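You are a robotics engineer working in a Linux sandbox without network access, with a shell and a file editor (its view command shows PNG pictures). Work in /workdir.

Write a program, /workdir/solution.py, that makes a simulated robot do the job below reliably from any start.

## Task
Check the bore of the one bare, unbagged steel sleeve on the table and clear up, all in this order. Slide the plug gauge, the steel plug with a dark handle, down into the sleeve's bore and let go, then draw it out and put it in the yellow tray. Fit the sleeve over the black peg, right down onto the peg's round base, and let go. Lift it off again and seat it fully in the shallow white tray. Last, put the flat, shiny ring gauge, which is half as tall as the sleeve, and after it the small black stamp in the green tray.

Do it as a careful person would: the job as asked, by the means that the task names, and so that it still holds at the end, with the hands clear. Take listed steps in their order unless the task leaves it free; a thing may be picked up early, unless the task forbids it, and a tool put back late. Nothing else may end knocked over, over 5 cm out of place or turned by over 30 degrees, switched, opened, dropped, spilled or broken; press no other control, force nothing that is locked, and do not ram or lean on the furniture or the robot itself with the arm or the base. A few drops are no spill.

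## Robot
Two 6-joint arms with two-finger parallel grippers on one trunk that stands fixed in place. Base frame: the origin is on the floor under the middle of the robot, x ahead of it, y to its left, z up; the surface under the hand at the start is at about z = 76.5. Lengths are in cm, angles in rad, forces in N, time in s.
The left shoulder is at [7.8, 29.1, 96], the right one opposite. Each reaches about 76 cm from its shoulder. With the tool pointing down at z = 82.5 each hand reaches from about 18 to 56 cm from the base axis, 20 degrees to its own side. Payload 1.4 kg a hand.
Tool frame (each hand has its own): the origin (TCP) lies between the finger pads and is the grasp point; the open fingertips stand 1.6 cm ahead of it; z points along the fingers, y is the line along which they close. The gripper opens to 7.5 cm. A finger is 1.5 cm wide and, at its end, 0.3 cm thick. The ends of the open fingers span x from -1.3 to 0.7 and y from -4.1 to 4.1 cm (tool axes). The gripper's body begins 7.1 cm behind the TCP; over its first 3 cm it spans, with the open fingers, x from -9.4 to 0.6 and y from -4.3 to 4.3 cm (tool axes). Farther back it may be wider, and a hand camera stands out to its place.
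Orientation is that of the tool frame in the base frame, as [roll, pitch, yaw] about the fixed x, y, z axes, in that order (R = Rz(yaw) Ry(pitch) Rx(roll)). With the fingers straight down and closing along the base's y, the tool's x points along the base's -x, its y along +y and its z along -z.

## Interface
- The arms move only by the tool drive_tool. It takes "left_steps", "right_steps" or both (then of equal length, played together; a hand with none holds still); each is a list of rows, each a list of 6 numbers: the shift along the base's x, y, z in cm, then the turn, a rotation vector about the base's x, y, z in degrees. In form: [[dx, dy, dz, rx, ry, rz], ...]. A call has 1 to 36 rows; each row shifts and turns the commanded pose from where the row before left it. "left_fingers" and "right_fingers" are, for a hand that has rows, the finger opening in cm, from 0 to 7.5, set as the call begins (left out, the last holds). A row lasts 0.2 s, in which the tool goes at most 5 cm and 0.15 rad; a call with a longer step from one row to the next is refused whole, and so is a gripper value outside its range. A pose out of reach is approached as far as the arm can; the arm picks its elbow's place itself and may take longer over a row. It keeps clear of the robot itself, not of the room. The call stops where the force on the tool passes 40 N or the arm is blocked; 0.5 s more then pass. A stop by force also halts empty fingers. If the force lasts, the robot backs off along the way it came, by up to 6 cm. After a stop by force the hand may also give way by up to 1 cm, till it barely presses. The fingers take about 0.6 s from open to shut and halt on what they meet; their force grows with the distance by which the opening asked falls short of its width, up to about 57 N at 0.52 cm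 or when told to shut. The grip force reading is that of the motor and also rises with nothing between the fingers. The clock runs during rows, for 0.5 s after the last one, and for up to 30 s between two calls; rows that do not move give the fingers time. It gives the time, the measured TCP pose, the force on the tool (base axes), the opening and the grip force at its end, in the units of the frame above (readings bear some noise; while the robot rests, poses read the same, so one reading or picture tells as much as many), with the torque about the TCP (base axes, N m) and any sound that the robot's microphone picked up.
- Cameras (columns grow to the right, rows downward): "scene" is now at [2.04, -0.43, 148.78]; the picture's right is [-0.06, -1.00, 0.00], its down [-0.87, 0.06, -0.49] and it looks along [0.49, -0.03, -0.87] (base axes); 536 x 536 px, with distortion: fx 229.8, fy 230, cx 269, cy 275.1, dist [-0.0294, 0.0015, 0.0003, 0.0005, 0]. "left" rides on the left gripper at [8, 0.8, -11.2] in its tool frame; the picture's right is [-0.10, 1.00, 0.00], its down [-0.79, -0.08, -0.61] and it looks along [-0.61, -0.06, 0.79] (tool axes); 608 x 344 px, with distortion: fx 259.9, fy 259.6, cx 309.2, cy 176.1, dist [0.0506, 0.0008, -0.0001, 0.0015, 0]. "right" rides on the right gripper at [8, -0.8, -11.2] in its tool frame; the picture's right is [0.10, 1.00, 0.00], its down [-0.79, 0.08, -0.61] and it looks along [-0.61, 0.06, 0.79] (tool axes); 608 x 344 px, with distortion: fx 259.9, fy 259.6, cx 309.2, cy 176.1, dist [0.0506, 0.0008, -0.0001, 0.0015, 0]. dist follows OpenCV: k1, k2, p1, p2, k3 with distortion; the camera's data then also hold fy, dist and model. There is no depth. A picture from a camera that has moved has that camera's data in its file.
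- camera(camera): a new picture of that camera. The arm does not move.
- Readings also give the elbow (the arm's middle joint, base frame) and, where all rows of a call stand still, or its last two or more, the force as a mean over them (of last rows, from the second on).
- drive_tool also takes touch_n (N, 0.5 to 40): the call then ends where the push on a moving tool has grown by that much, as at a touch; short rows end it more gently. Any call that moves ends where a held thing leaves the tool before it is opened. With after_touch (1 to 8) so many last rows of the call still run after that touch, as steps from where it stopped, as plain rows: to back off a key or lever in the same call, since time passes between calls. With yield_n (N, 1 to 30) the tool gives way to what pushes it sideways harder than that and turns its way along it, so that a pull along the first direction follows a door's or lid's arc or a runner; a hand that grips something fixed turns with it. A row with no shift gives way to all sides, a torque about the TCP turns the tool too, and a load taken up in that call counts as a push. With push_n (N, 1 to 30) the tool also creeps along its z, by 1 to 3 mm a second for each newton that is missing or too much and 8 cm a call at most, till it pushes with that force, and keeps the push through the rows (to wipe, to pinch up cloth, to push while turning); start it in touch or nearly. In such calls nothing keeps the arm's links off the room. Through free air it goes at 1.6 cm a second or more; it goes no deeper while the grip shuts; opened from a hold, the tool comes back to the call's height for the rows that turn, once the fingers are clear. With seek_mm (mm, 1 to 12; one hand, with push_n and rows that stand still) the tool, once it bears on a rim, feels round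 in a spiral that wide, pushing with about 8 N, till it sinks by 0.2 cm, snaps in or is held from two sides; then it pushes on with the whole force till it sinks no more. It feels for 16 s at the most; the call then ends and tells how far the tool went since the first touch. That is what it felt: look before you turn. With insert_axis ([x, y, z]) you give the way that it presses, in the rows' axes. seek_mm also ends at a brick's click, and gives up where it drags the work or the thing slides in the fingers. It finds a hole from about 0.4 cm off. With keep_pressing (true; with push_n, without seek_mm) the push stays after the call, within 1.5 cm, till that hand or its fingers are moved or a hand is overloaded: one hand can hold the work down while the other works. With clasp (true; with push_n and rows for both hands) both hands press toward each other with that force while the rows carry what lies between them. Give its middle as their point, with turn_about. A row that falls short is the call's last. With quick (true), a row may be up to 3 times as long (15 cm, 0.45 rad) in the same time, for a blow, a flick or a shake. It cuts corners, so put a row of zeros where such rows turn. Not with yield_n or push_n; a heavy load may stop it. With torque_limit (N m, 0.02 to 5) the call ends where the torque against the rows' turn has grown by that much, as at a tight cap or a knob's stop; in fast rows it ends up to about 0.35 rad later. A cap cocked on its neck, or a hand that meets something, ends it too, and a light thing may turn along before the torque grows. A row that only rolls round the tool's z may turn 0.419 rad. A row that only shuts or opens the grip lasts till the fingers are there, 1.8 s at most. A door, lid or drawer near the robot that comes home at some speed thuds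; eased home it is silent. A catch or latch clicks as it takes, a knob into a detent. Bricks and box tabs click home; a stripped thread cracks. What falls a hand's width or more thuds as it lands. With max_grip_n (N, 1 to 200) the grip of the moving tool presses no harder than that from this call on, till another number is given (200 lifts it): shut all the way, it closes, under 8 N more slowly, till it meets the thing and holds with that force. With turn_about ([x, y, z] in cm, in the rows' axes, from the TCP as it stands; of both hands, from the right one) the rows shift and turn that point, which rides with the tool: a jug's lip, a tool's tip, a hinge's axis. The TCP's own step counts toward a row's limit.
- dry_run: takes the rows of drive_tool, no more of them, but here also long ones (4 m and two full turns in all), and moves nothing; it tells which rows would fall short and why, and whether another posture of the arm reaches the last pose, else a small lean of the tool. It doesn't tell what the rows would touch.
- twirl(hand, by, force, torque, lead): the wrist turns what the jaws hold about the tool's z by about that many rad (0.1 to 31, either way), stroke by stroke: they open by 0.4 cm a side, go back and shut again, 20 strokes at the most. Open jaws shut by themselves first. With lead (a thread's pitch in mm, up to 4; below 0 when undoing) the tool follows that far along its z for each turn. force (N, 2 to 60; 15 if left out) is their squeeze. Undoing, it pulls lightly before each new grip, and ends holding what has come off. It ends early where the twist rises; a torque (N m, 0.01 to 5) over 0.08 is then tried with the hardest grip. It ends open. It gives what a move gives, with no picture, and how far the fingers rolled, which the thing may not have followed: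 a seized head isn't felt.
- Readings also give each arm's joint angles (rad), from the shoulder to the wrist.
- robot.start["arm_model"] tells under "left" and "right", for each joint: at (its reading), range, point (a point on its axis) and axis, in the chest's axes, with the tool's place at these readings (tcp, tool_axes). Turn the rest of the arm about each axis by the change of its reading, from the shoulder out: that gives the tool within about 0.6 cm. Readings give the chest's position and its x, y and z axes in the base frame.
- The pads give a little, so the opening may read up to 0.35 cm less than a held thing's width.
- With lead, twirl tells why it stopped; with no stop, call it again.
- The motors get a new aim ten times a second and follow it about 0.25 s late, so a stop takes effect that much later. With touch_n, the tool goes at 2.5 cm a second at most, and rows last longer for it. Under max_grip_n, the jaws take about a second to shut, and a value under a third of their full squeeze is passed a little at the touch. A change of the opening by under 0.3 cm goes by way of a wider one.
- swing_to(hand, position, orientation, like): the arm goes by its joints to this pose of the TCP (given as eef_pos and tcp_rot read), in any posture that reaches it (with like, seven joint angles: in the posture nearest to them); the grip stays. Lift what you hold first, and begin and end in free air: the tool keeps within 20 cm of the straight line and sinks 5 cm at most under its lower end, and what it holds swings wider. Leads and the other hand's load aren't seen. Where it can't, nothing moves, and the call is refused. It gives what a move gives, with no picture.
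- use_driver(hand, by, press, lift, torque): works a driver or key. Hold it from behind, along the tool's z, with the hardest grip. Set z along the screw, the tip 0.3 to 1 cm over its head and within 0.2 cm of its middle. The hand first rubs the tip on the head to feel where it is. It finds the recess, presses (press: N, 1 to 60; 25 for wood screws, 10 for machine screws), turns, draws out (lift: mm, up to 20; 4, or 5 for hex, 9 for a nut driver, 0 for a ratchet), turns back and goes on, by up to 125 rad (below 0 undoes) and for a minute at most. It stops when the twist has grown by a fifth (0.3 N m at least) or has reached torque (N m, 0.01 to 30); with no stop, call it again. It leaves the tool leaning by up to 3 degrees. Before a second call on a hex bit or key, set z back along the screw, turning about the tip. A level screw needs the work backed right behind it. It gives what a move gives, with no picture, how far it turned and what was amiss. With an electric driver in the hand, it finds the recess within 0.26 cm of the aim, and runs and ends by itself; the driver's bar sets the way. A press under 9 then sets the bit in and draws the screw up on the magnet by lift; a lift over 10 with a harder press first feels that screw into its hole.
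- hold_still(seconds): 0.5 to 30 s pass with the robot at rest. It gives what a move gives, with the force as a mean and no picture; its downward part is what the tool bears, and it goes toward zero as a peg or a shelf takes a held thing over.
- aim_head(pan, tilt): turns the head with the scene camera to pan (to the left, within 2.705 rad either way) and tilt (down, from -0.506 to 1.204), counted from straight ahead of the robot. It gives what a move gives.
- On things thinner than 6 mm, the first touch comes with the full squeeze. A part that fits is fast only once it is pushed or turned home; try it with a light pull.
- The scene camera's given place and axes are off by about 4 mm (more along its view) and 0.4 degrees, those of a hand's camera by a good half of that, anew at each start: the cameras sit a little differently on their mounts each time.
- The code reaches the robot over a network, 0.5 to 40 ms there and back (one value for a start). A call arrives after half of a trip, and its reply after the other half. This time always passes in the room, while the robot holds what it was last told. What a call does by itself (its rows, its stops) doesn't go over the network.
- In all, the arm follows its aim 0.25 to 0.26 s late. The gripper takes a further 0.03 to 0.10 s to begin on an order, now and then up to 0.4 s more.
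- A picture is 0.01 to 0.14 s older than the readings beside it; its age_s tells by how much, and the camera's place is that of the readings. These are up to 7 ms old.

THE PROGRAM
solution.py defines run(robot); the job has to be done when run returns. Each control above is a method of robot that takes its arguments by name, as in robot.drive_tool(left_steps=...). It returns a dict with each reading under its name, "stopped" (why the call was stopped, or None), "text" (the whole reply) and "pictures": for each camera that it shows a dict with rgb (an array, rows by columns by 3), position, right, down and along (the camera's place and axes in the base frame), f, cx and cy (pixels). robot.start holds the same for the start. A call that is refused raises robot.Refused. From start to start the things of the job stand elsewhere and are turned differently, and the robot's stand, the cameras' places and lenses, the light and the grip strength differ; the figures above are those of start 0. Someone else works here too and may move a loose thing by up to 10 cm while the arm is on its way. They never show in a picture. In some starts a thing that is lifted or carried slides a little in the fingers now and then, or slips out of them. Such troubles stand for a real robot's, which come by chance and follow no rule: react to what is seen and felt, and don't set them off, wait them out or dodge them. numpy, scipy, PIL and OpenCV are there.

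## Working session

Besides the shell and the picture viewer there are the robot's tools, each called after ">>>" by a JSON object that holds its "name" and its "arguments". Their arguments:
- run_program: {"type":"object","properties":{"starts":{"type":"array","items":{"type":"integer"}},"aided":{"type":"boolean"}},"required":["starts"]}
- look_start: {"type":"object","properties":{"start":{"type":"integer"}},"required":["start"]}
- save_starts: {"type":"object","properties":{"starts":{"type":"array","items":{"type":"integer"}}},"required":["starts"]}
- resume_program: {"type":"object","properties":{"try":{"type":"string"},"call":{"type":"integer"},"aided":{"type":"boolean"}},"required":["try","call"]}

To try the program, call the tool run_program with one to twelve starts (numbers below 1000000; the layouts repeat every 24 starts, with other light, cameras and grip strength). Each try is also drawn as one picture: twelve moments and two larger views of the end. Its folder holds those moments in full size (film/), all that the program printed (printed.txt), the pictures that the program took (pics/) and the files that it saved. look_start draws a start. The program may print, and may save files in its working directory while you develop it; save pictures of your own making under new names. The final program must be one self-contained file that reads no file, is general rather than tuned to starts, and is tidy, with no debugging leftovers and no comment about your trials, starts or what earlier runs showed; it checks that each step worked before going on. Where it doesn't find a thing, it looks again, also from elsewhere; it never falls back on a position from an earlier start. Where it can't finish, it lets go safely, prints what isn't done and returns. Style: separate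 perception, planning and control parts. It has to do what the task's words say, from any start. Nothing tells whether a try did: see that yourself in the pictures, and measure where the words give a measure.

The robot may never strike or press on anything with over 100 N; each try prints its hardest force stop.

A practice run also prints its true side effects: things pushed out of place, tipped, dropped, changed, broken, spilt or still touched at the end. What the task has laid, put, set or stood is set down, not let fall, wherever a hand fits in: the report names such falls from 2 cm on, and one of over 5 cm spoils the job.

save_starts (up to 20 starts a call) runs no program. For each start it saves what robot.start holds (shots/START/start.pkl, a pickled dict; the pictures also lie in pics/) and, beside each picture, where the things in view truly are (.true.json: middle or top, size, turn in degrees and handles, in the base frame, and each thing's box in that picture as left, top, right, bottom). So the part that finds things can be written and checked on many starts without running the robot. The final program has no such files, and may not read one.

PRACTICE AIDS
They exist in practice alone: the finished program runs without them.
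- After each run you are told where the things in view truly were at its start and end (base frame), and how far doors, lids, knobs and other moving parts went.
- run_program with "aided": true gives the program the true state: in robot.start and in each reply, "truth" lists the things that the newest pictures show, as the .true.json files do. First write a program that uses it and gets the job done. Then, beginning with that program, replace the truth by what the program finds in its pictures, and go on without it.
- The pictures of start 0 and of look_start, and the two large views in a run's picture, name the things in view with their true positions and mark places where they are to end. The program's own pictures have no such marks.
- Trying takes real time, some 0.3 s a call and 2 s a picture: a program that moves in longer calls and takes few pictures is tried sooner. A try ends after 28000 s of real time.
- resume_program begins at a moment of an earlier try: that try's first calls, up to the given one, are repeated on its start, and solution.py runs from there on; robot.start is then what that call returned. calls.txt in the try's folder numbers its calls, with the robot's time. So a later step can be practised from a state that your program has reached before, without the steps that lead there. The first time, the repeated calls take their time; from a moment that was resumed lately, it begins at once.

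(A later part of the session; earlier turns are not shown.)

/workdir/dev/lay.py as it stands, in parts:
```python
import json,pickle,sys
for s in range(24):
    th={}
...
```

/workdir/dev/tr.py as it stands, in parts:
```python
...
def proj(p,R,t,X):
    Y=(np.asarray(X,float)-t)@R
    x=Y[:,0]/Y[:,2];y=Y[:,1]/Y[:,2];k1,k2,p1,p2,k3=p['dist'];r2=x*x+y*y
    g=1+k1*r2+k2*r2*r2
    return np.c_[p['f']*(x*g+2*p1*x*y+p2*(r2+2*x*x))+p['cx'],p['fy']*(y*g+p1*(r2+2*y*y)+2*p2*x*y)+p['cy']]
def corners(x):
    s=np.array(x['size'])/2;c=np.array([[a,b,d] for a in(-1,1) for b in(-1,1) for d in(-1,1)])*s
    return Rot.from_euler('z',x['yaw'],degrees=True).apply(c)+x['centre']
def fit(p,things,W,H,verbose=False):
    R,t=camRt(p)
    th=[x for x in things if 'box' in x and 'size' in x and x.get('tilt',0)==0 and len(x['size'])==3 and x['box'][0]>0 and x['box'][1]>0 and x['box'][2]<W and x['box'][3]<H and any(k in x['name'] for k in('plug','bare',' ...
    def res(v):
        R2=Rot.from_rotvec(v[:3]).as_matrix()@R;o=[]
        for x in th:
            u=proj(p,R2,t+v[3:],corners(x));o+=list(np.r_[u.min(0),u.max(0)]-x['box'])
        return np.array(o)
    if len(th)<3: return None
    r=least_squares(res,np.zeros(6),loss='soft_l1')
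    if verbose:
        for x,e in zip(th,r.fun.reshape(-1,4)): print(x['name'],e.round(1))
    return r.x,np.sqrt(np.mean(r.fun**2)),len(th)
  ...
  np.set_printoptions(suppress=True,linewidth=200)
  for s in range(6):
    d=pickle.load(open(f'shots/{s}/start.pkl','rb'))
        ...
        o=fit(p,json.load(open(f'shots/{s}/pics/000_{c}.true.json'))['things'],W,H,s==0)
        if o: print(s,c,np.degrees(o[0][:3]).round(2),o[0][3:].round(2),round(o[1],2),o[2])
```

View /workdir/view/a.png

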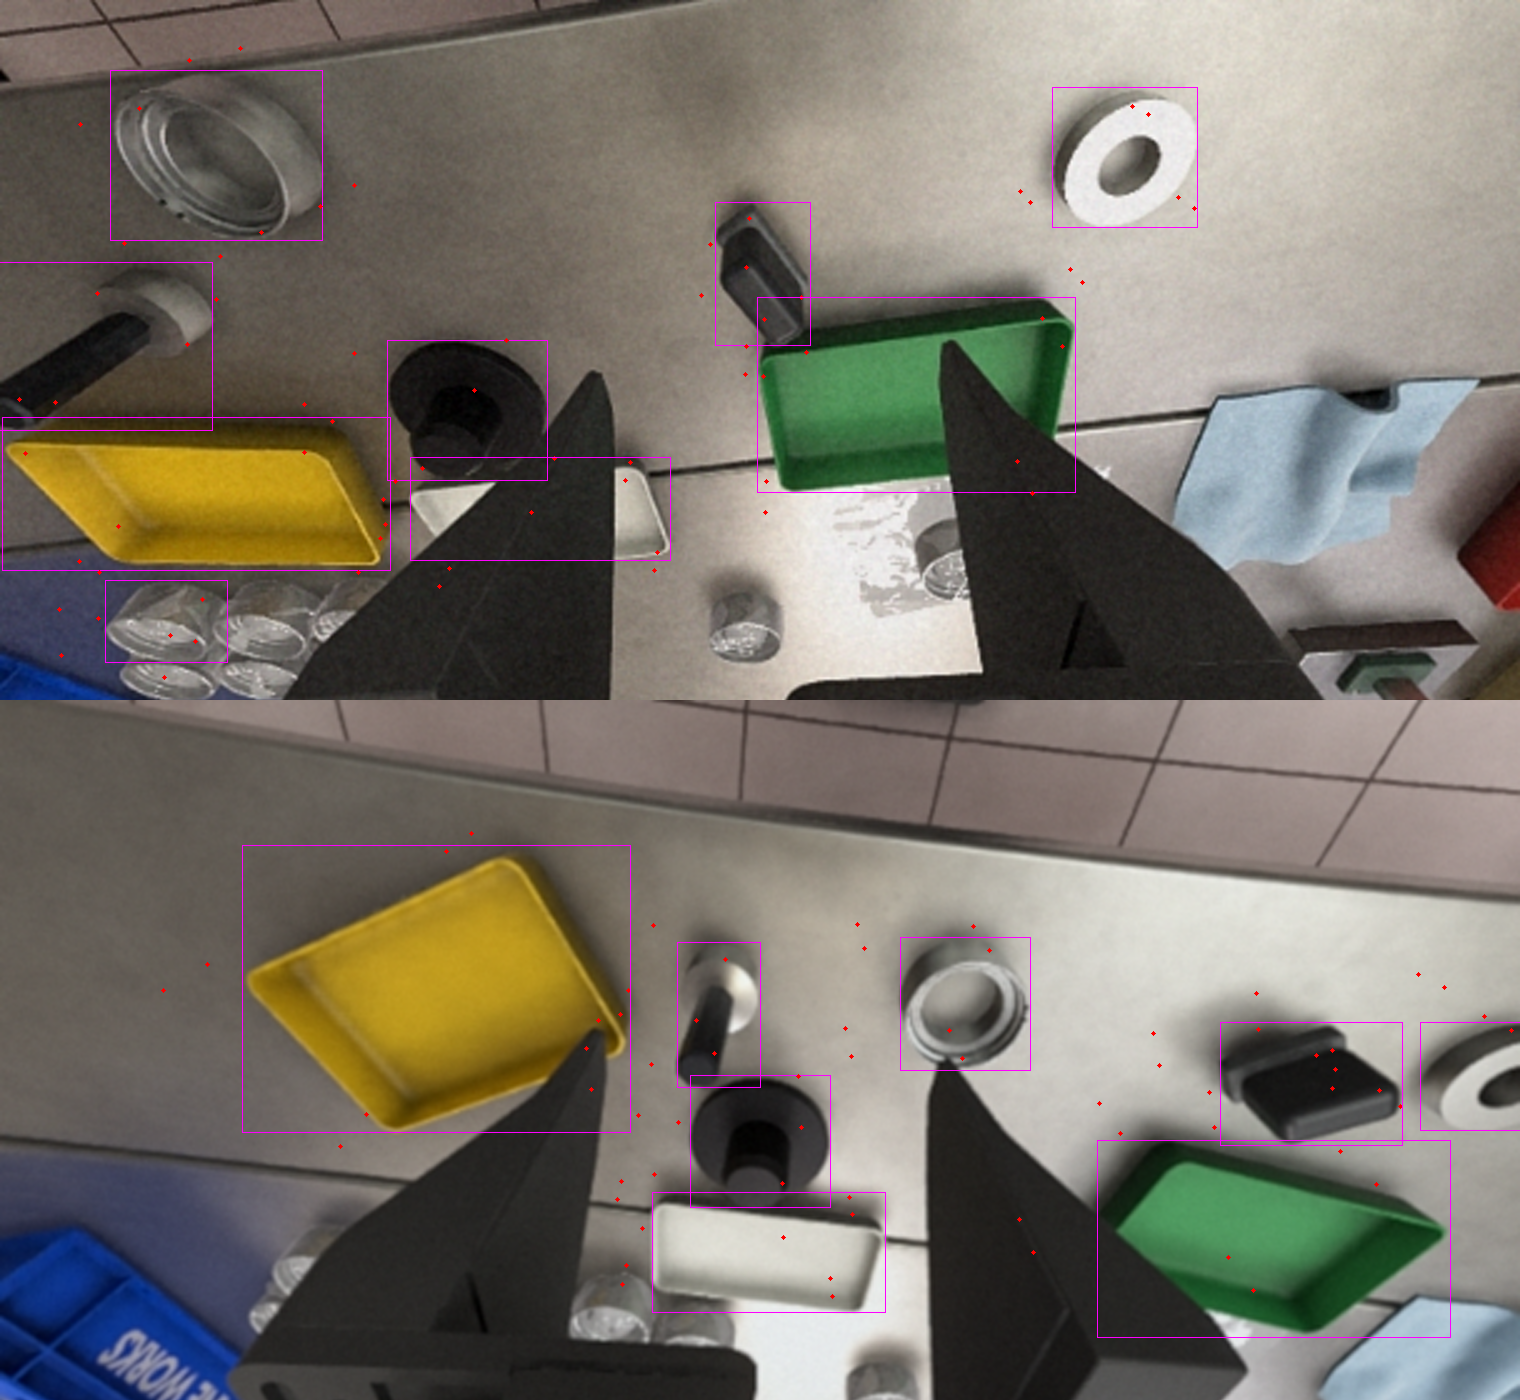

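```bash
cd /workdir; python3 - <<'E'
import re
s=open('dev/tr.py').read()
s=s.replace('''def fit(p''','''def circ(r,z,n=48):
    a=np.linspace(0,2*np.pi,n,endpoint=False);return np.c_[r*np.cos(a),r*np.sin(a),np.full(n,z)]
def shape(x):
    n=x['name']
    if 'ring' in n: c=np.r_[circ(3.1,-.9),circ(3.1,.9)]
    elif 'bare' in n: c=np.r_[circ(3.4,-1.75),circ(3.4,1.75)]
    elif 'peg' in n: c=np.r_[circ(5,-2.9),circ(5,-1.8),circ(2.2,2.9)]
    elif 'plug' in n: c=np.r_[circ(2.3,-5.5),circ(2.3,-3),circ(1.1,5.5)]
    else: return corners(x)
    return c+x['centre']
def fit(p''').replace("proj(p,R2,t+v[3:],corners(x))","proj(p,R2,t+v[3:],shape(x))").replace("range(6):","range(24):")
s=s.replace("if o: print(s,c,np.degrees(o[0][:3]).round(2),o[0][3:].round(2),round(o[1],2),o[2])","""if o:
            e=''
            if c!='scene':
                t=np.array(p['position']);tcp=np.array(d[c+'_eef_pos']);e=(Rot.from_rotvec(o[0][:3]).apply(tcp-t)+t+o[0][3:]-tcp).round(2)
            print(s,c,np.degrees(o[0][:3]).round(2),o[0][3:].round(2),round(o[1],2),o[2],'tcp err',e)""")
open('dev/tr.py','w').write(s)
E
python3 dev/tr.py
```

```text
plug gauge [-0.5  0.1  0.6  0.1]
bare steel sleeve [-0.4 -0.1  0.6  0.1]
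30 mm ring gauge [ 0.5 -0.7  1.1  0.3]
pre-inked inspection stamp [-1.1 -1.5  0.4  0.5]
green bore-ok tray [-0.7 -1.   0.5  2. ]
black bore gauge peg [ 0.3 -0.3 -0.4 -0.6]
yellow sample tray [-1.6 -0.5  0.   1.4]
white to-measure tray [-0.5  0.   0.3  1.4]
0 scene [-0.63  1.37 -0.46] [1.63 1.18 1.2 ] 0.8 8 tcp err 
bare steel sleeve [0.6 1.4 0.  0.1]
30 mm ring gauge [ 0.1  1.  -0.4 -0.5]
pre-inked inspection stamp [-4.2 -1.8  1.5  6.2]
green bore-ok tray [-1.7 -4.2  1.   0.5]
black bore gauge peg [ 0.2  0.1 -0.1  0.5]
yellow sample tray [-1.5 -4.2  5.5 -2.9]
white to-measure tray [-2.8 -4.   1.9  5.7]
0 left [-0.16 -2.8  -2.49] [-0.49  0.4  -0.79] 2.71 7 tcp err [-0.    0.01 -0.38]
plug gauge [0.2 0.1 0.  0.4]
bare steel sleeve [ 0.2  1.6 -1.3 -0.4]
black bore gauge peg [-0.2 -0.3  0.8  0.8]
yellow sample tray [-1.7 -4.8  3.2  6.2]
white to-measure tray [-19.9  -3.6   1.3  -2. ]
0 right [ 1.92  1.48 -1.72] [0.45 0.13 0.29] 4.99 5 tcp err [0.18 0.27 0.11]
1 scene [-0.13  0.73  0.08] [0.19 0.29 0.63] 1.77 7 tcp err 
1 left [-1.78 -3.28  1.29] [-0.84 -0.13 -0.14] 11.68 7 tcp err [-0.18 -0.29  0.35]
1 right [ 1.45  0.28 -2.42] [-0.08 -0.33 -0.09] 9.86 4 tcp err [-0.11 -0.38 -0.11]
2 scene [-0.3   0.46 -0.39] [1.02 0.66 0.35] 1.42 6 tcp err 
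2 left [ 0.63 -1.13  2.85] [ 0.34 -0.95  1.9 ] 2.2 3 tcp err [ 0.59 -0.43  2.05]
2 right [ 1.1   3.6  -1.35] [1.67 0.97 1.57] 12.08 3 tcp err [0.96 1.01 1.11]
3 scene [-0.99  2.05 -0.42] [2.61 1.46 1.87] 2.67 8 tcp err 
3 left [ 1.29 -3.19 -7.36] [-0.65  1.45 -0.64] 12.89 7 tcp err [-0.2   0.65 -0.21]
3 right [-3.91  2.05  0.7 ] [ 1.21 -0.61  0.76] 3.59 7 tcp err [ 0.8  -1.29  0.44]
4 scene [-2.82 -0.14 -0.6 ] [-1.42  4.37  1.75] 3.05 7 tcp err 
4 left [-0.22  0.53  0.92] [0.31 0.01 0.4 ] 6.75 6 tcp err [0.22 0.09 0.33]
5 scene [-0.13  0.29 -0.32] [0.65 0.37 1.21] 0.91 7 tcp err 
5 left [ 3.12  1.4  -0.48] [ 0.31 -0.35  0.29] 5.29 5 tcp err [0.03 0.19 0.07]
6 scene [-0.7   0.08 -0.28] [-0.41  1.02 -0.28] 1.35 6 tcp err 
6 left [-2.81  3.5  -2.92] [1.39 2.26 1.07] 2.49 3 tcp err [0.64 1.31 0.65]
6 right [-8.5  -1.75 -3.84] [-5.53  9.92  1.63] 14.85 3 tcp err [-5.21  7.72  1.94]
7 scene [-0.49 -0.63 -0.35] [-0.92  0.58 -0.6 ] 6.21 7 tcp err 
7 left [-2.84 -3.18 -1.4 ] [-1.6   0.86 -0.26] 7.82 7 tcp err [-1.01  0.12  0.25]
7 right [-1.38  3.66  4.68] [ 1.3  -1.19  0.73] 7.01 6 tcp err [ 0.48 -0.85  0.22]
8 scene [-0.83  0.18  0.06] [0.23 1.22 0.45] 0.75 8 tcp err 
8 left [ 0.85  2.56 -1.55] [0.52 0.17 1.77] 12.02 6 tcp err [-0.01  0.13  1.41]
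9 scene [ 1.71  0.95 -0.04] [-0.01 -2.09  2.57] 3.58 8 tcp err 
9 left [ 1.15  0.75 -1.02] [0.11 0.29 0.36] 15.14 8 tcp err [-0.06  0.37  0.24]
9 right [-0.11  0.41 -3.29] [ 0.08  0.29 -0.1 ] 28.18 4 tcp err [ 0.02 -0.19 -0.16]
10 scene [-0.43  1.03 -0.3 ] [0.66 0.46 0.72] 0.91 7 tcp err 
10 left [ 4.75 -1.95  2.14] [-2.15 -1.48 -1.25] 6.88 5 tcp err [-1.77 -0.27 -0.99]
10 right [-0.44 -3.11  5.24] [-1.03 -1.12  0.2 ] 6.09 4 tcp err [-0.51 -0.47  0.63]
11 scene [-1.05  1.45 -1.17] [1.22 1.38 2.07] 2.48 7 tcp err 
11 left [ 0.52 -1.62  1.73] [-0.65 -1.2  -0.34] 14.06 7 tcp err [-0.31 -0.85 -0.12]
11 right [-1.21  2.04 -1.3 ] [-0.57  1.03  1.3 ] 24.84 4 tcp err [-0.97  0.61  1.01]
12 scene [-0.4  -0.72  0.32] [-1.04  0.17 -0.12] 7.45 7 tcp err 
12 left [ 0.55 -1.38  2.24] [ 0.11  0.11 -1.13] 5.66 6 tcp err [ 0.4   0.53 -0.94]
12 right [ 1.09 -2.18  1.72] [-1.36 -0.17 -0.2 ] 1.05 4 tcp err [-0.96  0.29  0.13]
13 scene [-0.35  1.5  -0.41] [0.68 0.93 1.25] 3.85 7 tcp err 
13 left [-2.07 -0.86  1.7 ] [-0.25  0.45 -0.34] 7.93 6 tcp err [-0.06  0.28 -0.19]
13 right [-1.04 -0.17 -2.43] [-0.75  0.45  0.87] 0.5 3 tcp err [-0.7  -0.09  0.88]
14 scene [-0.44 -0.01 -0.12] [0.16 0.89 0.65] 0.99 7 tcp err 
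14 left [-0.88 -3.32 -4.54] [-0.62  0.67 -0.54] 6.94 7 tcp err [-0.09 -0.15 -0.04]
14 right [ 0.68  2.89 -2.81] [ 0.79 -0.27  0.5 ] 8.76 3 tcp err [ 0.24 -0.52  0.12]
15 scene [0.78 1.35 0.29] [ 1.84 -0.96  2.72] 2.54 7 tcp err 
15 left [0.83 0.69 5.04] [ 0.52  0.38 -0.02] 19.75 5 tcp err [ 0.42  1.24 -0.12]
15 right [-0.63  1.79  1.38] [-0.1   0.18  1.19] 15.22 4 tcp err [-0.48  0.24  0.94]
16 scene [-0.41  0.4  -0.15] [-0.02  0.56  1.04] 11.38 7 tcp err 
16 left [-2.41 -0.96  1.2 ] [-0.4   0.16  0.6 ] 7.57 7 tcp err [-0.2  -0.14  0.78]
16 right [-0.16  1.7   1.93] [ 0.48 -0.49  0.6 ] 7.63 7 tcp err [ 0.11 -0.26  0.37]
17 scene [-0.47  1.29  0.17] [1.17 0.31 1.97] 1.18 7 tcp err 
17 left [ 1.25 -0.52  0.01] [-0.56 -0.72  0.83] 2.3 6 tcp err [-0.46 -0.48  0.89]
17 right [-0.05  0.75 -0.66] [-0.13  0.03 -0.04] 1.07 3 tcp err [-0.27 -0.07 -0.14]
18 scene [-1.    1.06  0.14] [1.41 1.18 2.16] 7.79 7 tcp err 
18 left [ 1.95  0.5  -0.81] [ 0.17 -0.15 -0.11] 9.96 5 tcp err [ 0.06  0.12 -0.2 ]
18 right [-0.74 -4.86 -2.21] [-2.62  0.2  -0.67] 2.17 4 tcp err [-1.67 -0.26  0.03]
19 scene [ 1.09 -0.31  0.01] [-0.37 -1.03  0.39] 9.24 7 tcp err 
19 left [-1.37  0.18 -0.33] [-0.24 -0.2   0.57] 8.07 7 tcp err [-0.29 -0.51  0.57]
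19 right [-0.59 -0.77 -0.4 ] [-1.64  0.14  0.21] 1.16 3 tcp err [-1.49 -0.03  0.31]
20 scene [1.18 1.86 0.31] [ 1.41 -1.91  2.03] 1.34 7 tcp err 
20 left [1.68 2.66 0.95] [0.57 0.77 1.  ] 2.94 6 tcp err [0.06 1.23 0.62]
20 right [ 2.1   1.8  -4.14] [-2.39  0.52  2.73] 22.15 4 tcp err [-2.69  0.36  2.51]
21 scene [-1.05  0.87 -0.79] [0.1  1.62 1.  ] 2.88 7 tcp err 
21 left [-2.2  -2.88  1.39] [-0.71  0.11 -0.34] 11.54 6 tcp err [-0.14 -0.12  0.11]
21 right [1.92 1.24 1.02] [-0.08 -0.68  0.83] 18.4 4 tcp err [-0.34 -0.16  0.69]
22 scene [-0.75  0.06 -0.47] [-0.8   1.03  0.7 ] 4.61 6 tcp err 
22 left [-0.44 -0.74 -2.26] [-1.06  0.02  0.31] 1.69 4 tcp err [-0.96 -0.38  0.42]
23 scene [-0.4   1.07 -0.07] [0.74 0.6  0.32] 1.77 7 tcp err 
23 left [-3.18 -5.5  -0.81] [-1.79 -0.56 -0.42] 9.44 6 tcp err [-0.78 -1.28  0.46]
```

```bash
cd /workdir; cat > dev/xl.py <<'E'
import numpy as np,pickle,os
from scipy.spatial.transform import Rotation as Rot
np.set_printoptions(suppress=True,linewidth=200,precision=2)
def tool_R(yaw,pitch=0):
    return (Rot.from_euler('z',yaw,degrees=True)*Rot.from_euler('y',-pitch,degrees=True)).as_matrix()@np.diag([-1.,1,-1])
class X:
    def __init__(s,robot):
        s.r=robot;s.last=robot.start;s.log=[('start',robot.start)];s.cmd={}
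        for h in('left','right'): s.cmd[h]=s.pose(h)
    def pose(s,h): return np.array(s.last[h+'_eef_pos'],float),Rot.from_euler('xyz',s.last[h+'_tcp_rot']).as_matrix()
    def call(s,name,tag='',**k):
        o=getattr(s.r,name)(**k)
        if 'left_eef_pos' in o: s.last=o
        s.log.append((tag or name,o));return o
    def go(s,h,p,R=None,v=3.,still=1,tag='',quiet=False,**k):
        p0,R0=s.cmd[h];R=R0 if R is None else R;p=np.array(p,float)
        w=Rot.from_matrix(R@R0.T).as_rotvec();n=int(max(1,np.ceil(np.linalg.norm(p-p0)/v),np.ceil(np.linalg.norm(w)/.12)))
        rows=[list(map(float,np.r_[(p-p0)/n,np.degrees(w)/n]))]*n+[[0]*6]*still
        while rows:
            o=s.call('drive_tool',tag,**{h+'_steps':rows[:36]},**k);rows=rows[36:]
        s.cmd[h]=(p,R);q,Q=s.pose(h)
        if not quiet: print(tag,h,'t',o['clock'],'cmd',p,'err',q-p,'rot err',np.degrees(Rot.from_matrix(Q@R.T).as_rotvec()),'F',o[h+'_ft_force'],'open',o[h+'_opening'],o[h+'_gripper_force'],o['stopped'],list(o.get('pictures',{})))
        return o
    def truth(s,name,key='centre'):
        for _,o in reversed(s.log):
            for t in o.get('truth',[]):
                if name in t['name'] and key in t: return t
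    def save(s): pickle.dump(s.log,open('log.pkl','wb'))
E
cat > solution.py <<'E'
import sys;sys.path.insert(0,'/workdir/dev')
from xl import *
def run(robot):
    x=X(robot)
    print(type(robot.start['truth']),robot.start['truth'][:2], dir(robot))
    o=x.go('left',[22,45,105],tool_R(20));print(o['text']);print(o.keys())
    o=x.call('camera',camera='scene');print(o['text']);print(o.keys())
    sl=np.array(x.truth('bare')['centre']);pl=np.array(x.truth('plug')['centre']);pg=np.array(x.truth('peg')['centre'])
    for i in range(2): x.go('right',x.cmd['right'][0])
    for tag,c,dz,yaw,pit in [('sl',sl,14,30,0),('sl',sl,8,30,0),('sl',sl,4.5,30,0),('sl',sl,4.5,30,25),('up',sl,15,30,0),('pl',pl,9,0,0),('pl',pl,9,0,25),('up',pl,14,0,0),('pg',pg,17,30,10),('pg',pg,9,50,10),('pg',pg,6,60,20),('up',pg,20,30,20)]:
        x.go('right',c+[0,0,dz],tool_R(yaw,pit),tag=tag)
        if tag!='up': x.call('camera',tag,camera='right')
    o=robot.dry_run(right_steps=[[20,0,-15,0,0,0]]);print(o)
    x.go('right',[25,-45,105],tool_R(0))
    rg=np.array(x.truth('ring')['centre']);st=np.array(x.truth('stamp')['centre']);gr=np.array(x.truth('green bore')['centre'])
    for tag,c,dz,yaw,pit in [('rg',rg,12,0,0),('rg',rg,5,0,0),('up',rg,14,0,0),('st',st,10,-20,0),('st',st,6,-20,20),('gr',gr,14,-20,0)]:
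        x.go('left',c+[0,0,dz],tool_R(yaw,pit),tag=tag)
        if tag!='up': x.call('camera',tag,camera='left')
    o=x.call('aim_head',pan=0.,tilt=1.0);print(o['text'],list(o['pictures']))
    x.save()
E
```

```text
(no output)
```

>>> {"name": "run_program", "arguments": {"starts": [0], "aided": true}}

```text
start 0: the program ran to its end; ended at 37 s after 39 calls; force stops 0; side effects: none; picture: runs/003_start0/film.png
truly, at the start (base frame, cm): plug gauge middle [36.2, -22.4, 82.0], turned 127.0 degrees; sleeve's bore top [28.7, -12.0, 76.5], turned 18.0 degrees; yellow sample tray top [50.2, -27.7, 76.7], turned 79.0 degrees; bare steel sleeve middle [28.7, -12.0, 78.2], turned 18.0 degrees; base of the gauge peg top [46.0, -8.0, 77.6], turned 90.0 degrees; white to-measure tray top [57.0, -6.5, 76.8], turned 90.0 degrees; 30 mm ring gauge middle [35.5, 33.3, 77.4], turned 36.0 degrees; green bore-ok tray top [49.0, 22.0, 76.7], turned 90.0 degrees; pre-inked inspection stamp middle [37.9, 13.8, 79.9], turned 27.0 degrees; green bore-ok tray middle [49.0, 22.0, 78.2], turned 90.0 degrees; lid middle [45.0, -72.0, 101.3], turned 90.0 degrees; green water bottle middle [45.0, -72.0, 89.1], turned 90.0 degrees; black bore gauge peg middle [46.0, -8.0, 79.4], turned 90.0 degrees; yellow sample tray middle [50.2, -27.7, 78.2], turned 79.0 degrees; white to-measure tray middle [57.0, -6.5, 77.5], turned 90.0 degrees; bagged steel sleeve middle [64.0, -42.5, 78.3], turned 53.0 degrees
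truly, at the end (base frame, cm): plug gauge middle [36.2, -22.4, 82.0], turned 127.0 degrees; sleeve's bore top [28.7, -12.0, 76.5], turned 18.0 degrees; yellow sample tray top [50.2, -27.7, 76.7], turned 79.0 degrees; bare steel sleeve middle [28.7, -12.0, 78.2], turned 18.0 degrees; base of the gauge peg top [46.0, -8.0, 77.6], turned 90.0 degrees; white to-measure tray top [57.0, -6.5, 76.8], turned 90.0 degrees; green bore-ok tray top [49.0, 22.0, 76.7], turned 90.0 degrees; pre-inked inspection stamp middle [37.9, 13.8, 79.9], turned 27.0 degrees; black bore gauge peg middle [46.0, -8.0, 79.4], turned 90.0 degrees; white to-measure tray middle [57.0, -6.5, 77.5], turned 90.0 degrees; green bore-ok tray middle [49.0, 22.0, 78.2], turned 90.0 degrees; bagged steel sleeve middle [74.0, 6.6, 78.3], turned 47.0 degrees; bagged steel sleeve middle [69.0, -11.5, 78.3], turned -70.0 degrees; bagged steel sleeve middle [66.5, 26.0, 78.5], turned 130.0 degrees; milky bag middle [66.9, 26.8, 76.6]; milky bag middle [66.6, 27.8, 76.7]
y', 'centre': [57.0, -6.5, 77.5], 'size': [18.0, 10.0, 2.0], 'yaw': 90.0, 'tilt': 0, 'foot_top_z': [76.5, 78.5]}, {'name': 'yellow sample tray', 'centre': [50.2, -27.7, 78.2], 'size': [19.0, 12.0, 3.5], 'yaw': 79.0, 'tilt': 0, 'foot_top_z': [76.5, 80.0]}, {'name': 'bagged steel sleeve', 'centre': [66.3, -18.9, 78.3], 'size': [7.0, 7.0, 3.6], 'yaw': -172.0, 'tilt': 0, 'foot_top_z': [76.5, 80.1]}, {'name': 'bagged steel sleeve', 'centre': [69.0, -11.5, 78.3], 'size': [7.0, 7.0, 3.6], 'yaw': -70.0, 'tilt': 0, 'foot_top_z': [76.5, 80.1]}, {'name': 'bagged steel sleeve', 'centre': [66.3, -26.5, 78.3], 'size': [7.0, 7.0, 3.6], 'yaw': 112.0, 'tilt': 0, 'foot_top_z': [76.5, 80.1]}, {'name': 'green bore-ok tray', 'centre': [49.0, 22.0, 78.2], 'size': [19.0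, 12.0, 3.5], 'yaw': 90.0, 'tilt': 0, 'foot_top_z': [76.5, 80.0]}], 'pictures': {}}
 right t 26.2 cmd [ 25. -45. 105.] err [ 3.13  5.03 -0.94] rot err [ 0.87 -2.78  3.89] F [3.6, -0.8, 1.9] open 7.51 0.2 None []
rg left t 28.5 cmd [35.5 33.3 89.4] err [  4.53 -18.72  -1.1 ] rot err [ -0.04  -0.57 -12.41] F [-6.1, 3.4, -0.3] open 7.51 0.1 None []
rg left t 29.9 cmd [35.5 33.3 82.4] err [  5.19 -18.95  -0.83] rot err [ -0.24  -1.3  -12.7 ] F [-0.5, 0.6, 1.6] open 7.51 0.0 None []
up left t 31.2 cmd [35.5 33.3 91.4] err [  4.65 -18.71  -2.06] rot err [  0.22   0.09 -12.7 ] F [0.3, 0.1, -1.3] open 7.51 0.1 None []
st left t 32.9 cmd [37.9 13.8 89.9] err [  4.18 -13.13  -0.46] rot err [-0.78 -1.29 -6.91] F [-3.9, 2.9, 0.8] open 7.51 0.1 None []
st left t 34.2 cmd [37.9 13.8 85.9] err [  4.13 -13.04  -1.31] rot err [ 1.99 -1.31 -6.73] F [4.0, -3.2, -0.3] open 7.51 0.0 None []
gr left t 35.7 cmd [49.  22.  92.2] err [  0.3  -15.68  -2.86] rot err [-2.01 -7.62 -6.7 ] F [-2.3, 1.6, 0.1] open 7.51 0.2 None []
clock: 36.8
left_eef_pos: [49.45, 6.26, 89.59]
left_tcp_rot: [3.121, 0.147, 2.674]
left_ft_force: [0.9, -1.3, 1.3]
left_wrist_torque: [0.06, 0.02, 0.04]
left_opening: 7.51
left_gripper_force: 0.1
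left_joint angles: [0.506, 1.189, 0.0, 0.295, 1.513, 1.597, 0.037]
left_elbow: [29.2, 17.2, 105.92]
right_eef_pos: [28.1, -39.97, 104.05]
right_tcp_rot: [3.128, 0.049, -3.074]
right_ft_force: [2.6, -0.5, 1.8]
right_wrist_torque: [0.04, -0.02, 0.04]
right_opening: 7.51
right_gripper_force: 0.0
right_joint angles: [-0.37, 0.028, 0.0, 1.548, 1.527, 1.538, -0.438]
right_elbow: [8.49, -31.01, 122.4]
chest position: [0.0, -0.0, 96.02]
chest axes: [[1.0, 0.0, 0.0], [0.0, 1.0, 0.0], [0.0, 0.0, 1.0]]
head pan, tilt: [-0.002, 0.998] []
```

```bash
cd /workdir; ls runs/003_start0 runs/003_start0/pics | head -70; cut -c1-420 runs/003_start0/printed.txt | grep -v -E '^(left_|right_|chest)' | head -50; cat runs/003_start0/calls.txt | cut -c1-150 | head
```

```text
runs/003_start0:
calls.txt
film
film.png
log.pkl
pics
printed.txt
solution.py

runs/003_start0/pics:
000_left.json
000_left.png
000_right.json
000_right.png
000_scene.json
000_scene.png
002_scene.json
002_scene.png
006_right.json
006_right.png
009_right.json
009_right.png
011_right.json
011_right.png
013_right.json
013_right.png
017_right.json
017_right.png
019_right.json
019_right.png
022_right.json
022_right.png
025_right.json
025_right.png
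027_right.json
027_right.png
033_left.json
033_left.png
035_left.json
035_left.png
039_left.json
039_left.png
041_left.json
041_left.png
043_left.json
043_left.png
<class 'list'> [{'name': 'plug gauge', 'centre': [36.2, -22.4, 82.0], 'size': [4.6, 4.6, 11.0], 'yaw': 127.0, 'tilt': 0, 'foot_top_z': [76.5, 87.5]}, {'name': "sleeve's bore", 'top': [28.7, -12.0, 76.5], 'size': [4.6, 4.6], 'yaw': 18.0}] ['Refused', '__class__', '__delattr__', '__dict__', '__dir__', '__doc__', '__eq__', '__firstlineno__', '__format__', '__ge__', '__getattr__', '__getattribute__', '__getstate__', '__g
 left t 1.5 cmd [ 22.  45. 105.] err [  5.13 -18.85  -1.49] rot err [  0.53  -0.82 -12.51] F [2.1, -0.6, 1.7] open 7.51 0.1 None []
clock: 1.5
left hand out of reach, approached as far as the arm can: row 5 (row 5: joint 4 at its end (1 is at the shoulder); short by 2.8 cm and 0.035 rad)
left joints allow a turn about the tool's z of: [1.396, -0.873]
head pan, tilt: [-0.065, 1.058]
dict_keys(['stopped', 'text', 'clock', 'left_eef_pos', 'left_tcp_rot', 'left_ft_force', 'left_wrist_torque', 'left_opening', 'left_gripper_force', 'left_joint angles', 'left_elbow', 'left hand out of reach, approached as far as the arm can', 'right_eef_pos', 'right_tcp_rot', 'right_ft_force', 'right_wrist_torque', 'right_opening', 'right_gripper_force', 'right_joint angles', 'right_elbow', "left joints allow a turn a
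taken
dict_keys(['stopped', 'text', 'taken', 'truth', 'pictures'])
 right t 2.5 cmd [ 26.32 -45.18 103.09] err [0. 0. 0.] rot err [0.   0.   0.13] F [0.9, -0.2, -0.4] open 7.51 0.0 None []
 right t 3.4 cmd [ 26.32 -45.18 103.09] err [0. 0. 0.] rot err [0.   0.   0.13] F [-0.4, 0.5, -0.2] open 7.51 0.1 None []
sl right t 6.5 cmd [ 28.7 -12.   92.2] err [-0.09 -0.22 -0.02] rot err [-0.04  0.24  0.23] F [-2.7, -2.2, -0.6] open 7.51 0.1 None []
sl right t 7.6 cmd [ 28.7 -12.   86.2] err [0.16 0.03 0.46] rot err [ 0.44 -0.34  0.  ] F [-0.1, 0.0, 0.7] open 7.51 0.0 None []
sl right t 8.7 cmd [ 28.7 -12.   82.7] err [0.22 0.18 0.39] rot err [ 0.51 -0.36  0.12] F [-0.7, -0.3, 2.0] open 7.51 0.1 None []
sl right t 10.2 cmd [ 28.7 -12.   82.7] err [-0.05  0.05 -0.18] rot err [-0.23  0.55  0.27] F [3.6, 1.6, -1.7] open 7.51 0.1 None []
up right t 11.8 cmd [ 28.7 -12.   93.2] err [-0.17 -0.1   0.13] rot err [ 0.06 -0.29  0.29] F [-3.8, -2.6, -1.1] open 7.51 0.0 None []
pl right t 13.5 cmd [ 36.2 -22.4  91. ] err [-0.22  0.03  0.1 ] rot err [-0.21  0.11  0.72] F [-4.1, -1.4, -0.5] open 7.51 0.1 None []
pl right t 15.0 cmd [ 36.2 -22.4  91. ] err [ 0.08  0.03 -0.13] rot err [0.19 0.76 0.29] F [3.5, -0.5, -0.6] open 7.51 0.1 None []
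up right t 16.5 cmd [ 36.2 -22.4  96. ] err [-0.19  0.1   0.03] rot err [-0.09 -0.29  0.21] F [-6.9, -1.7, -3.9] open 7.51 0.1 None []
pg right t 18.4 cmd [46.  -8.  96.4] err [ 0.   -0.2   0.31] rot err [ 0.08 -0.18 -0.52] F [-8.6, -5.5, -5.2] open 7.51 0.1 None []
pg right t 19.8 cmd [46.  -8.  88.4] err [ 0.08 -0.26 -0.96] rot err [-0.78  1.08 -0.7 ] F [8.0, 4.0, -0.6] open 7.51 0.1 None []
pg right t 21.2 cmd [46.  -8.  85.4] err [-0.13  0.21 -0.58] rot err [-0.75  0.66  0.09] F [8.6, 5.0, -0.8] open 7.51 0.0 None []
up right t 22.9 cmd [46.  -8.  99.4] err [0.07 0.03 0.49] rot err [ 0.51 -0.5   0.19] F [-5.1, -3.2, -1.4] open 7.51 0.0 None []
{'stopped': None, 'text': "right hand would fall short: row 1 (row 1: the arm can't take that pose from this posture; short by 14.8 cm and 0.0 rad; no clear posture reaches the last pose from here; it does with the tool turned by [0.262, -0.454, 0.0] rad about the base axes)", 'right hand would fall short': "row 1 (row 1: the arm can't take that pose from this posture; short by 14.8 cm and 0.0 rad; no clear posture r
 right t 26.2 cmd [ 25. -45. 105.] err [ 3.13  5.03 -0.94] rot err [ 0.87 -2.78  3.89] F [3.6, -0.8, 1.9] open 7.51 0.2 None []
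rg left t 28.5 cmd [35.5 33.3 89.4] err [  4.53 -18.72  -1.1 ] rot err [ -0.04  -0.57 -12.41] F [-6.1, 3.4, -0.3] open 7.51 0.1 None []
rg left t 29.9 cmd [35.5 33.3 82.4] err [  5.19 -18.95  -0.83] rot err [ -0.24  -1.3  -12.7 ] F [-0.5, 0.6, 1.6] open 7.51 0.0 None []
up left t 31.2 cmd [35.5 33.3 91.4] err [  4.65 -18.71  -2.06] rot err [  0.22   0.09 -12.7 ] F [0.3, 0.1, -1.3] open 7.51 0.1 None []
st left t 32.9 cmd [37.9 13.8 89.9] err [  4.18 -13.13  -0.46] rot err [-0.78 -1.29 -6.91] F [-3.9, 2.9, 0.8] open 7.51 0.1 None []
st left t 34.2 cmd [37.9 13.8 85.9] err [  4.13 -13.04  -1.31] rot err [ 1.99 -1.31 -6.73] F [4.0, -3.2, -0.3] open 7.51 0.0 None []
gr left t 35.7 cmd [49.  22.  92.2] err [  0.3  -15.68  -2.86] rot err [-2.01 -7.62 -6.7 ] F [-2.3, 1.6, 0.1] open 7.51 0.2 None []
clock: 36.8
head pan, tilt: [-0.002, 0.998] []
1 1.5 s drive_tool
2 1.5 s camera
3 2.5 s drive_tool
4 3.4 s drive_tool
5 6.5 s drive_tool
6 6.5 s camera
7 7.6 s drive_tool
8 7.6 s camera
9 8.7 s drive_tool
10 8.7 s camera
```

```bash
cd /workdir; cat > dev/mm.py <<'E'
import sys,cv2,numpy as np
# usage: mm.py out cols scale files...
out,cols,K=sys.argv[1],int(sys.argv[2]),float(sys.argv[3]);ims=[]
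for f in sys.argv[4:]:
    im=cv2.resize(cv2.imread(f),None,fx=K,fy=K,interpolation=cv2.INTER_CUBIC if K>1 else cv2.INTER_AREA);cv2.putText(im,f.split('/')[-1],(5,16),0,0.5,(0,0,255),1);ims.append(im)
H=max(i.shape[0] for i in ims);W=max(i.shape[1] for i in ims)
ims=[cv2.copyMakeBorder(i,0,H-i.shape[0],0,W-i.shape[1],0) for i in ims]
while len(ims)%cols: ims.append(ims[0]*0)
cv2.imwrite(out,np.vstack([np.hstack(ims[i:i+cols]) for i in range(0,len(ims),cols)]))
E
P=runs/003_start0/pics; python3 dev/mm.py view/a.png 2 1.4 $P/011_right.png $P/013_right.png $P/017_right.png $P/019_right.png $P/025_right.png $P/027_right.png
```

```text
(no output)
```

View /workdir/view/a.png

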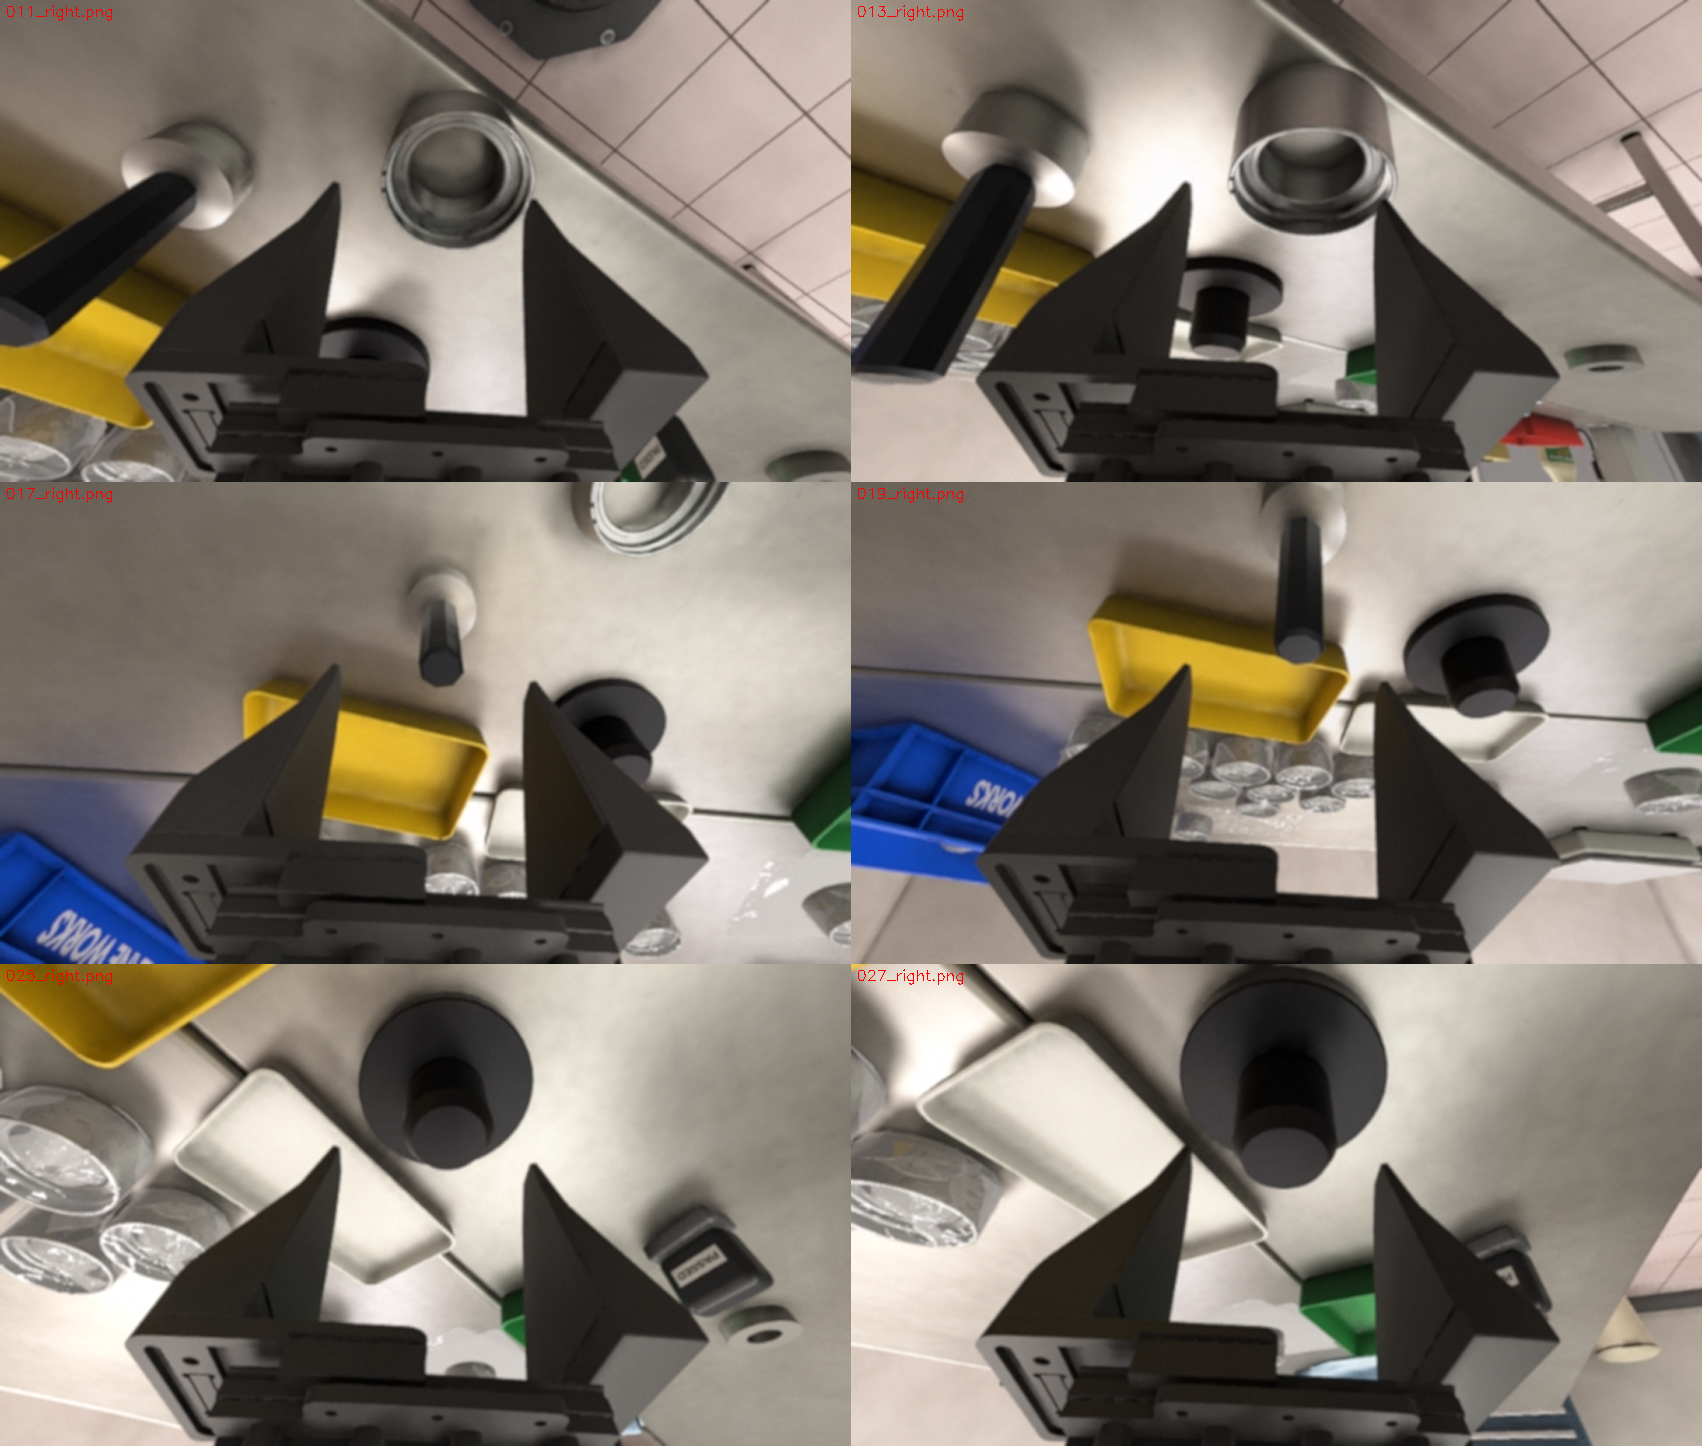

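```bash
cd /workdir; cat > dev/crop.py <<'E'
import sys,cv2,numpy as np
# crop.py out cols size  file:cx:cy:half ...
out,cols,S=sys.argv[1],int(sys.argv[2]),int(sys.argv[3]);ims=[]
g=0.65
for a in sys.argv[4:]:
    f,cx,cy,h=a.split(':');cx,cy,h=int(cx),int(cy),int(h)
    im=cv2.copyMakeBorder(cv2.imread(f),h,h,h,h,0)[cy:cy+2*h,cx:cx+2*h]
    im=cv2.resize(im,(S,S),interpolation=cv2.INTER_CUBIC)[::-1,::-1];im=(255*(im/255.)**g).astype(np.uint8).copy();ims.append(im)
while len(ims)%cols: ims.append(ims[0]*0)
cv2.imwrite(out,np.vstack([np.hstack(ims[i:i+cols]) for i in range(0,len(ims),cols)]))
E
P=runs/003_start0/pics; python3 dev/crop.py view/a.png 3 520 $P/011_right.png:327:122:70 $P/013_right.png:330:108:70 $P/013_right.png:115:110:70 $P/027_right.png:310:82:85 $P/013_right.png:264:220:50 $P/025_right.png:510:215:55
```

```text
(no output)
```

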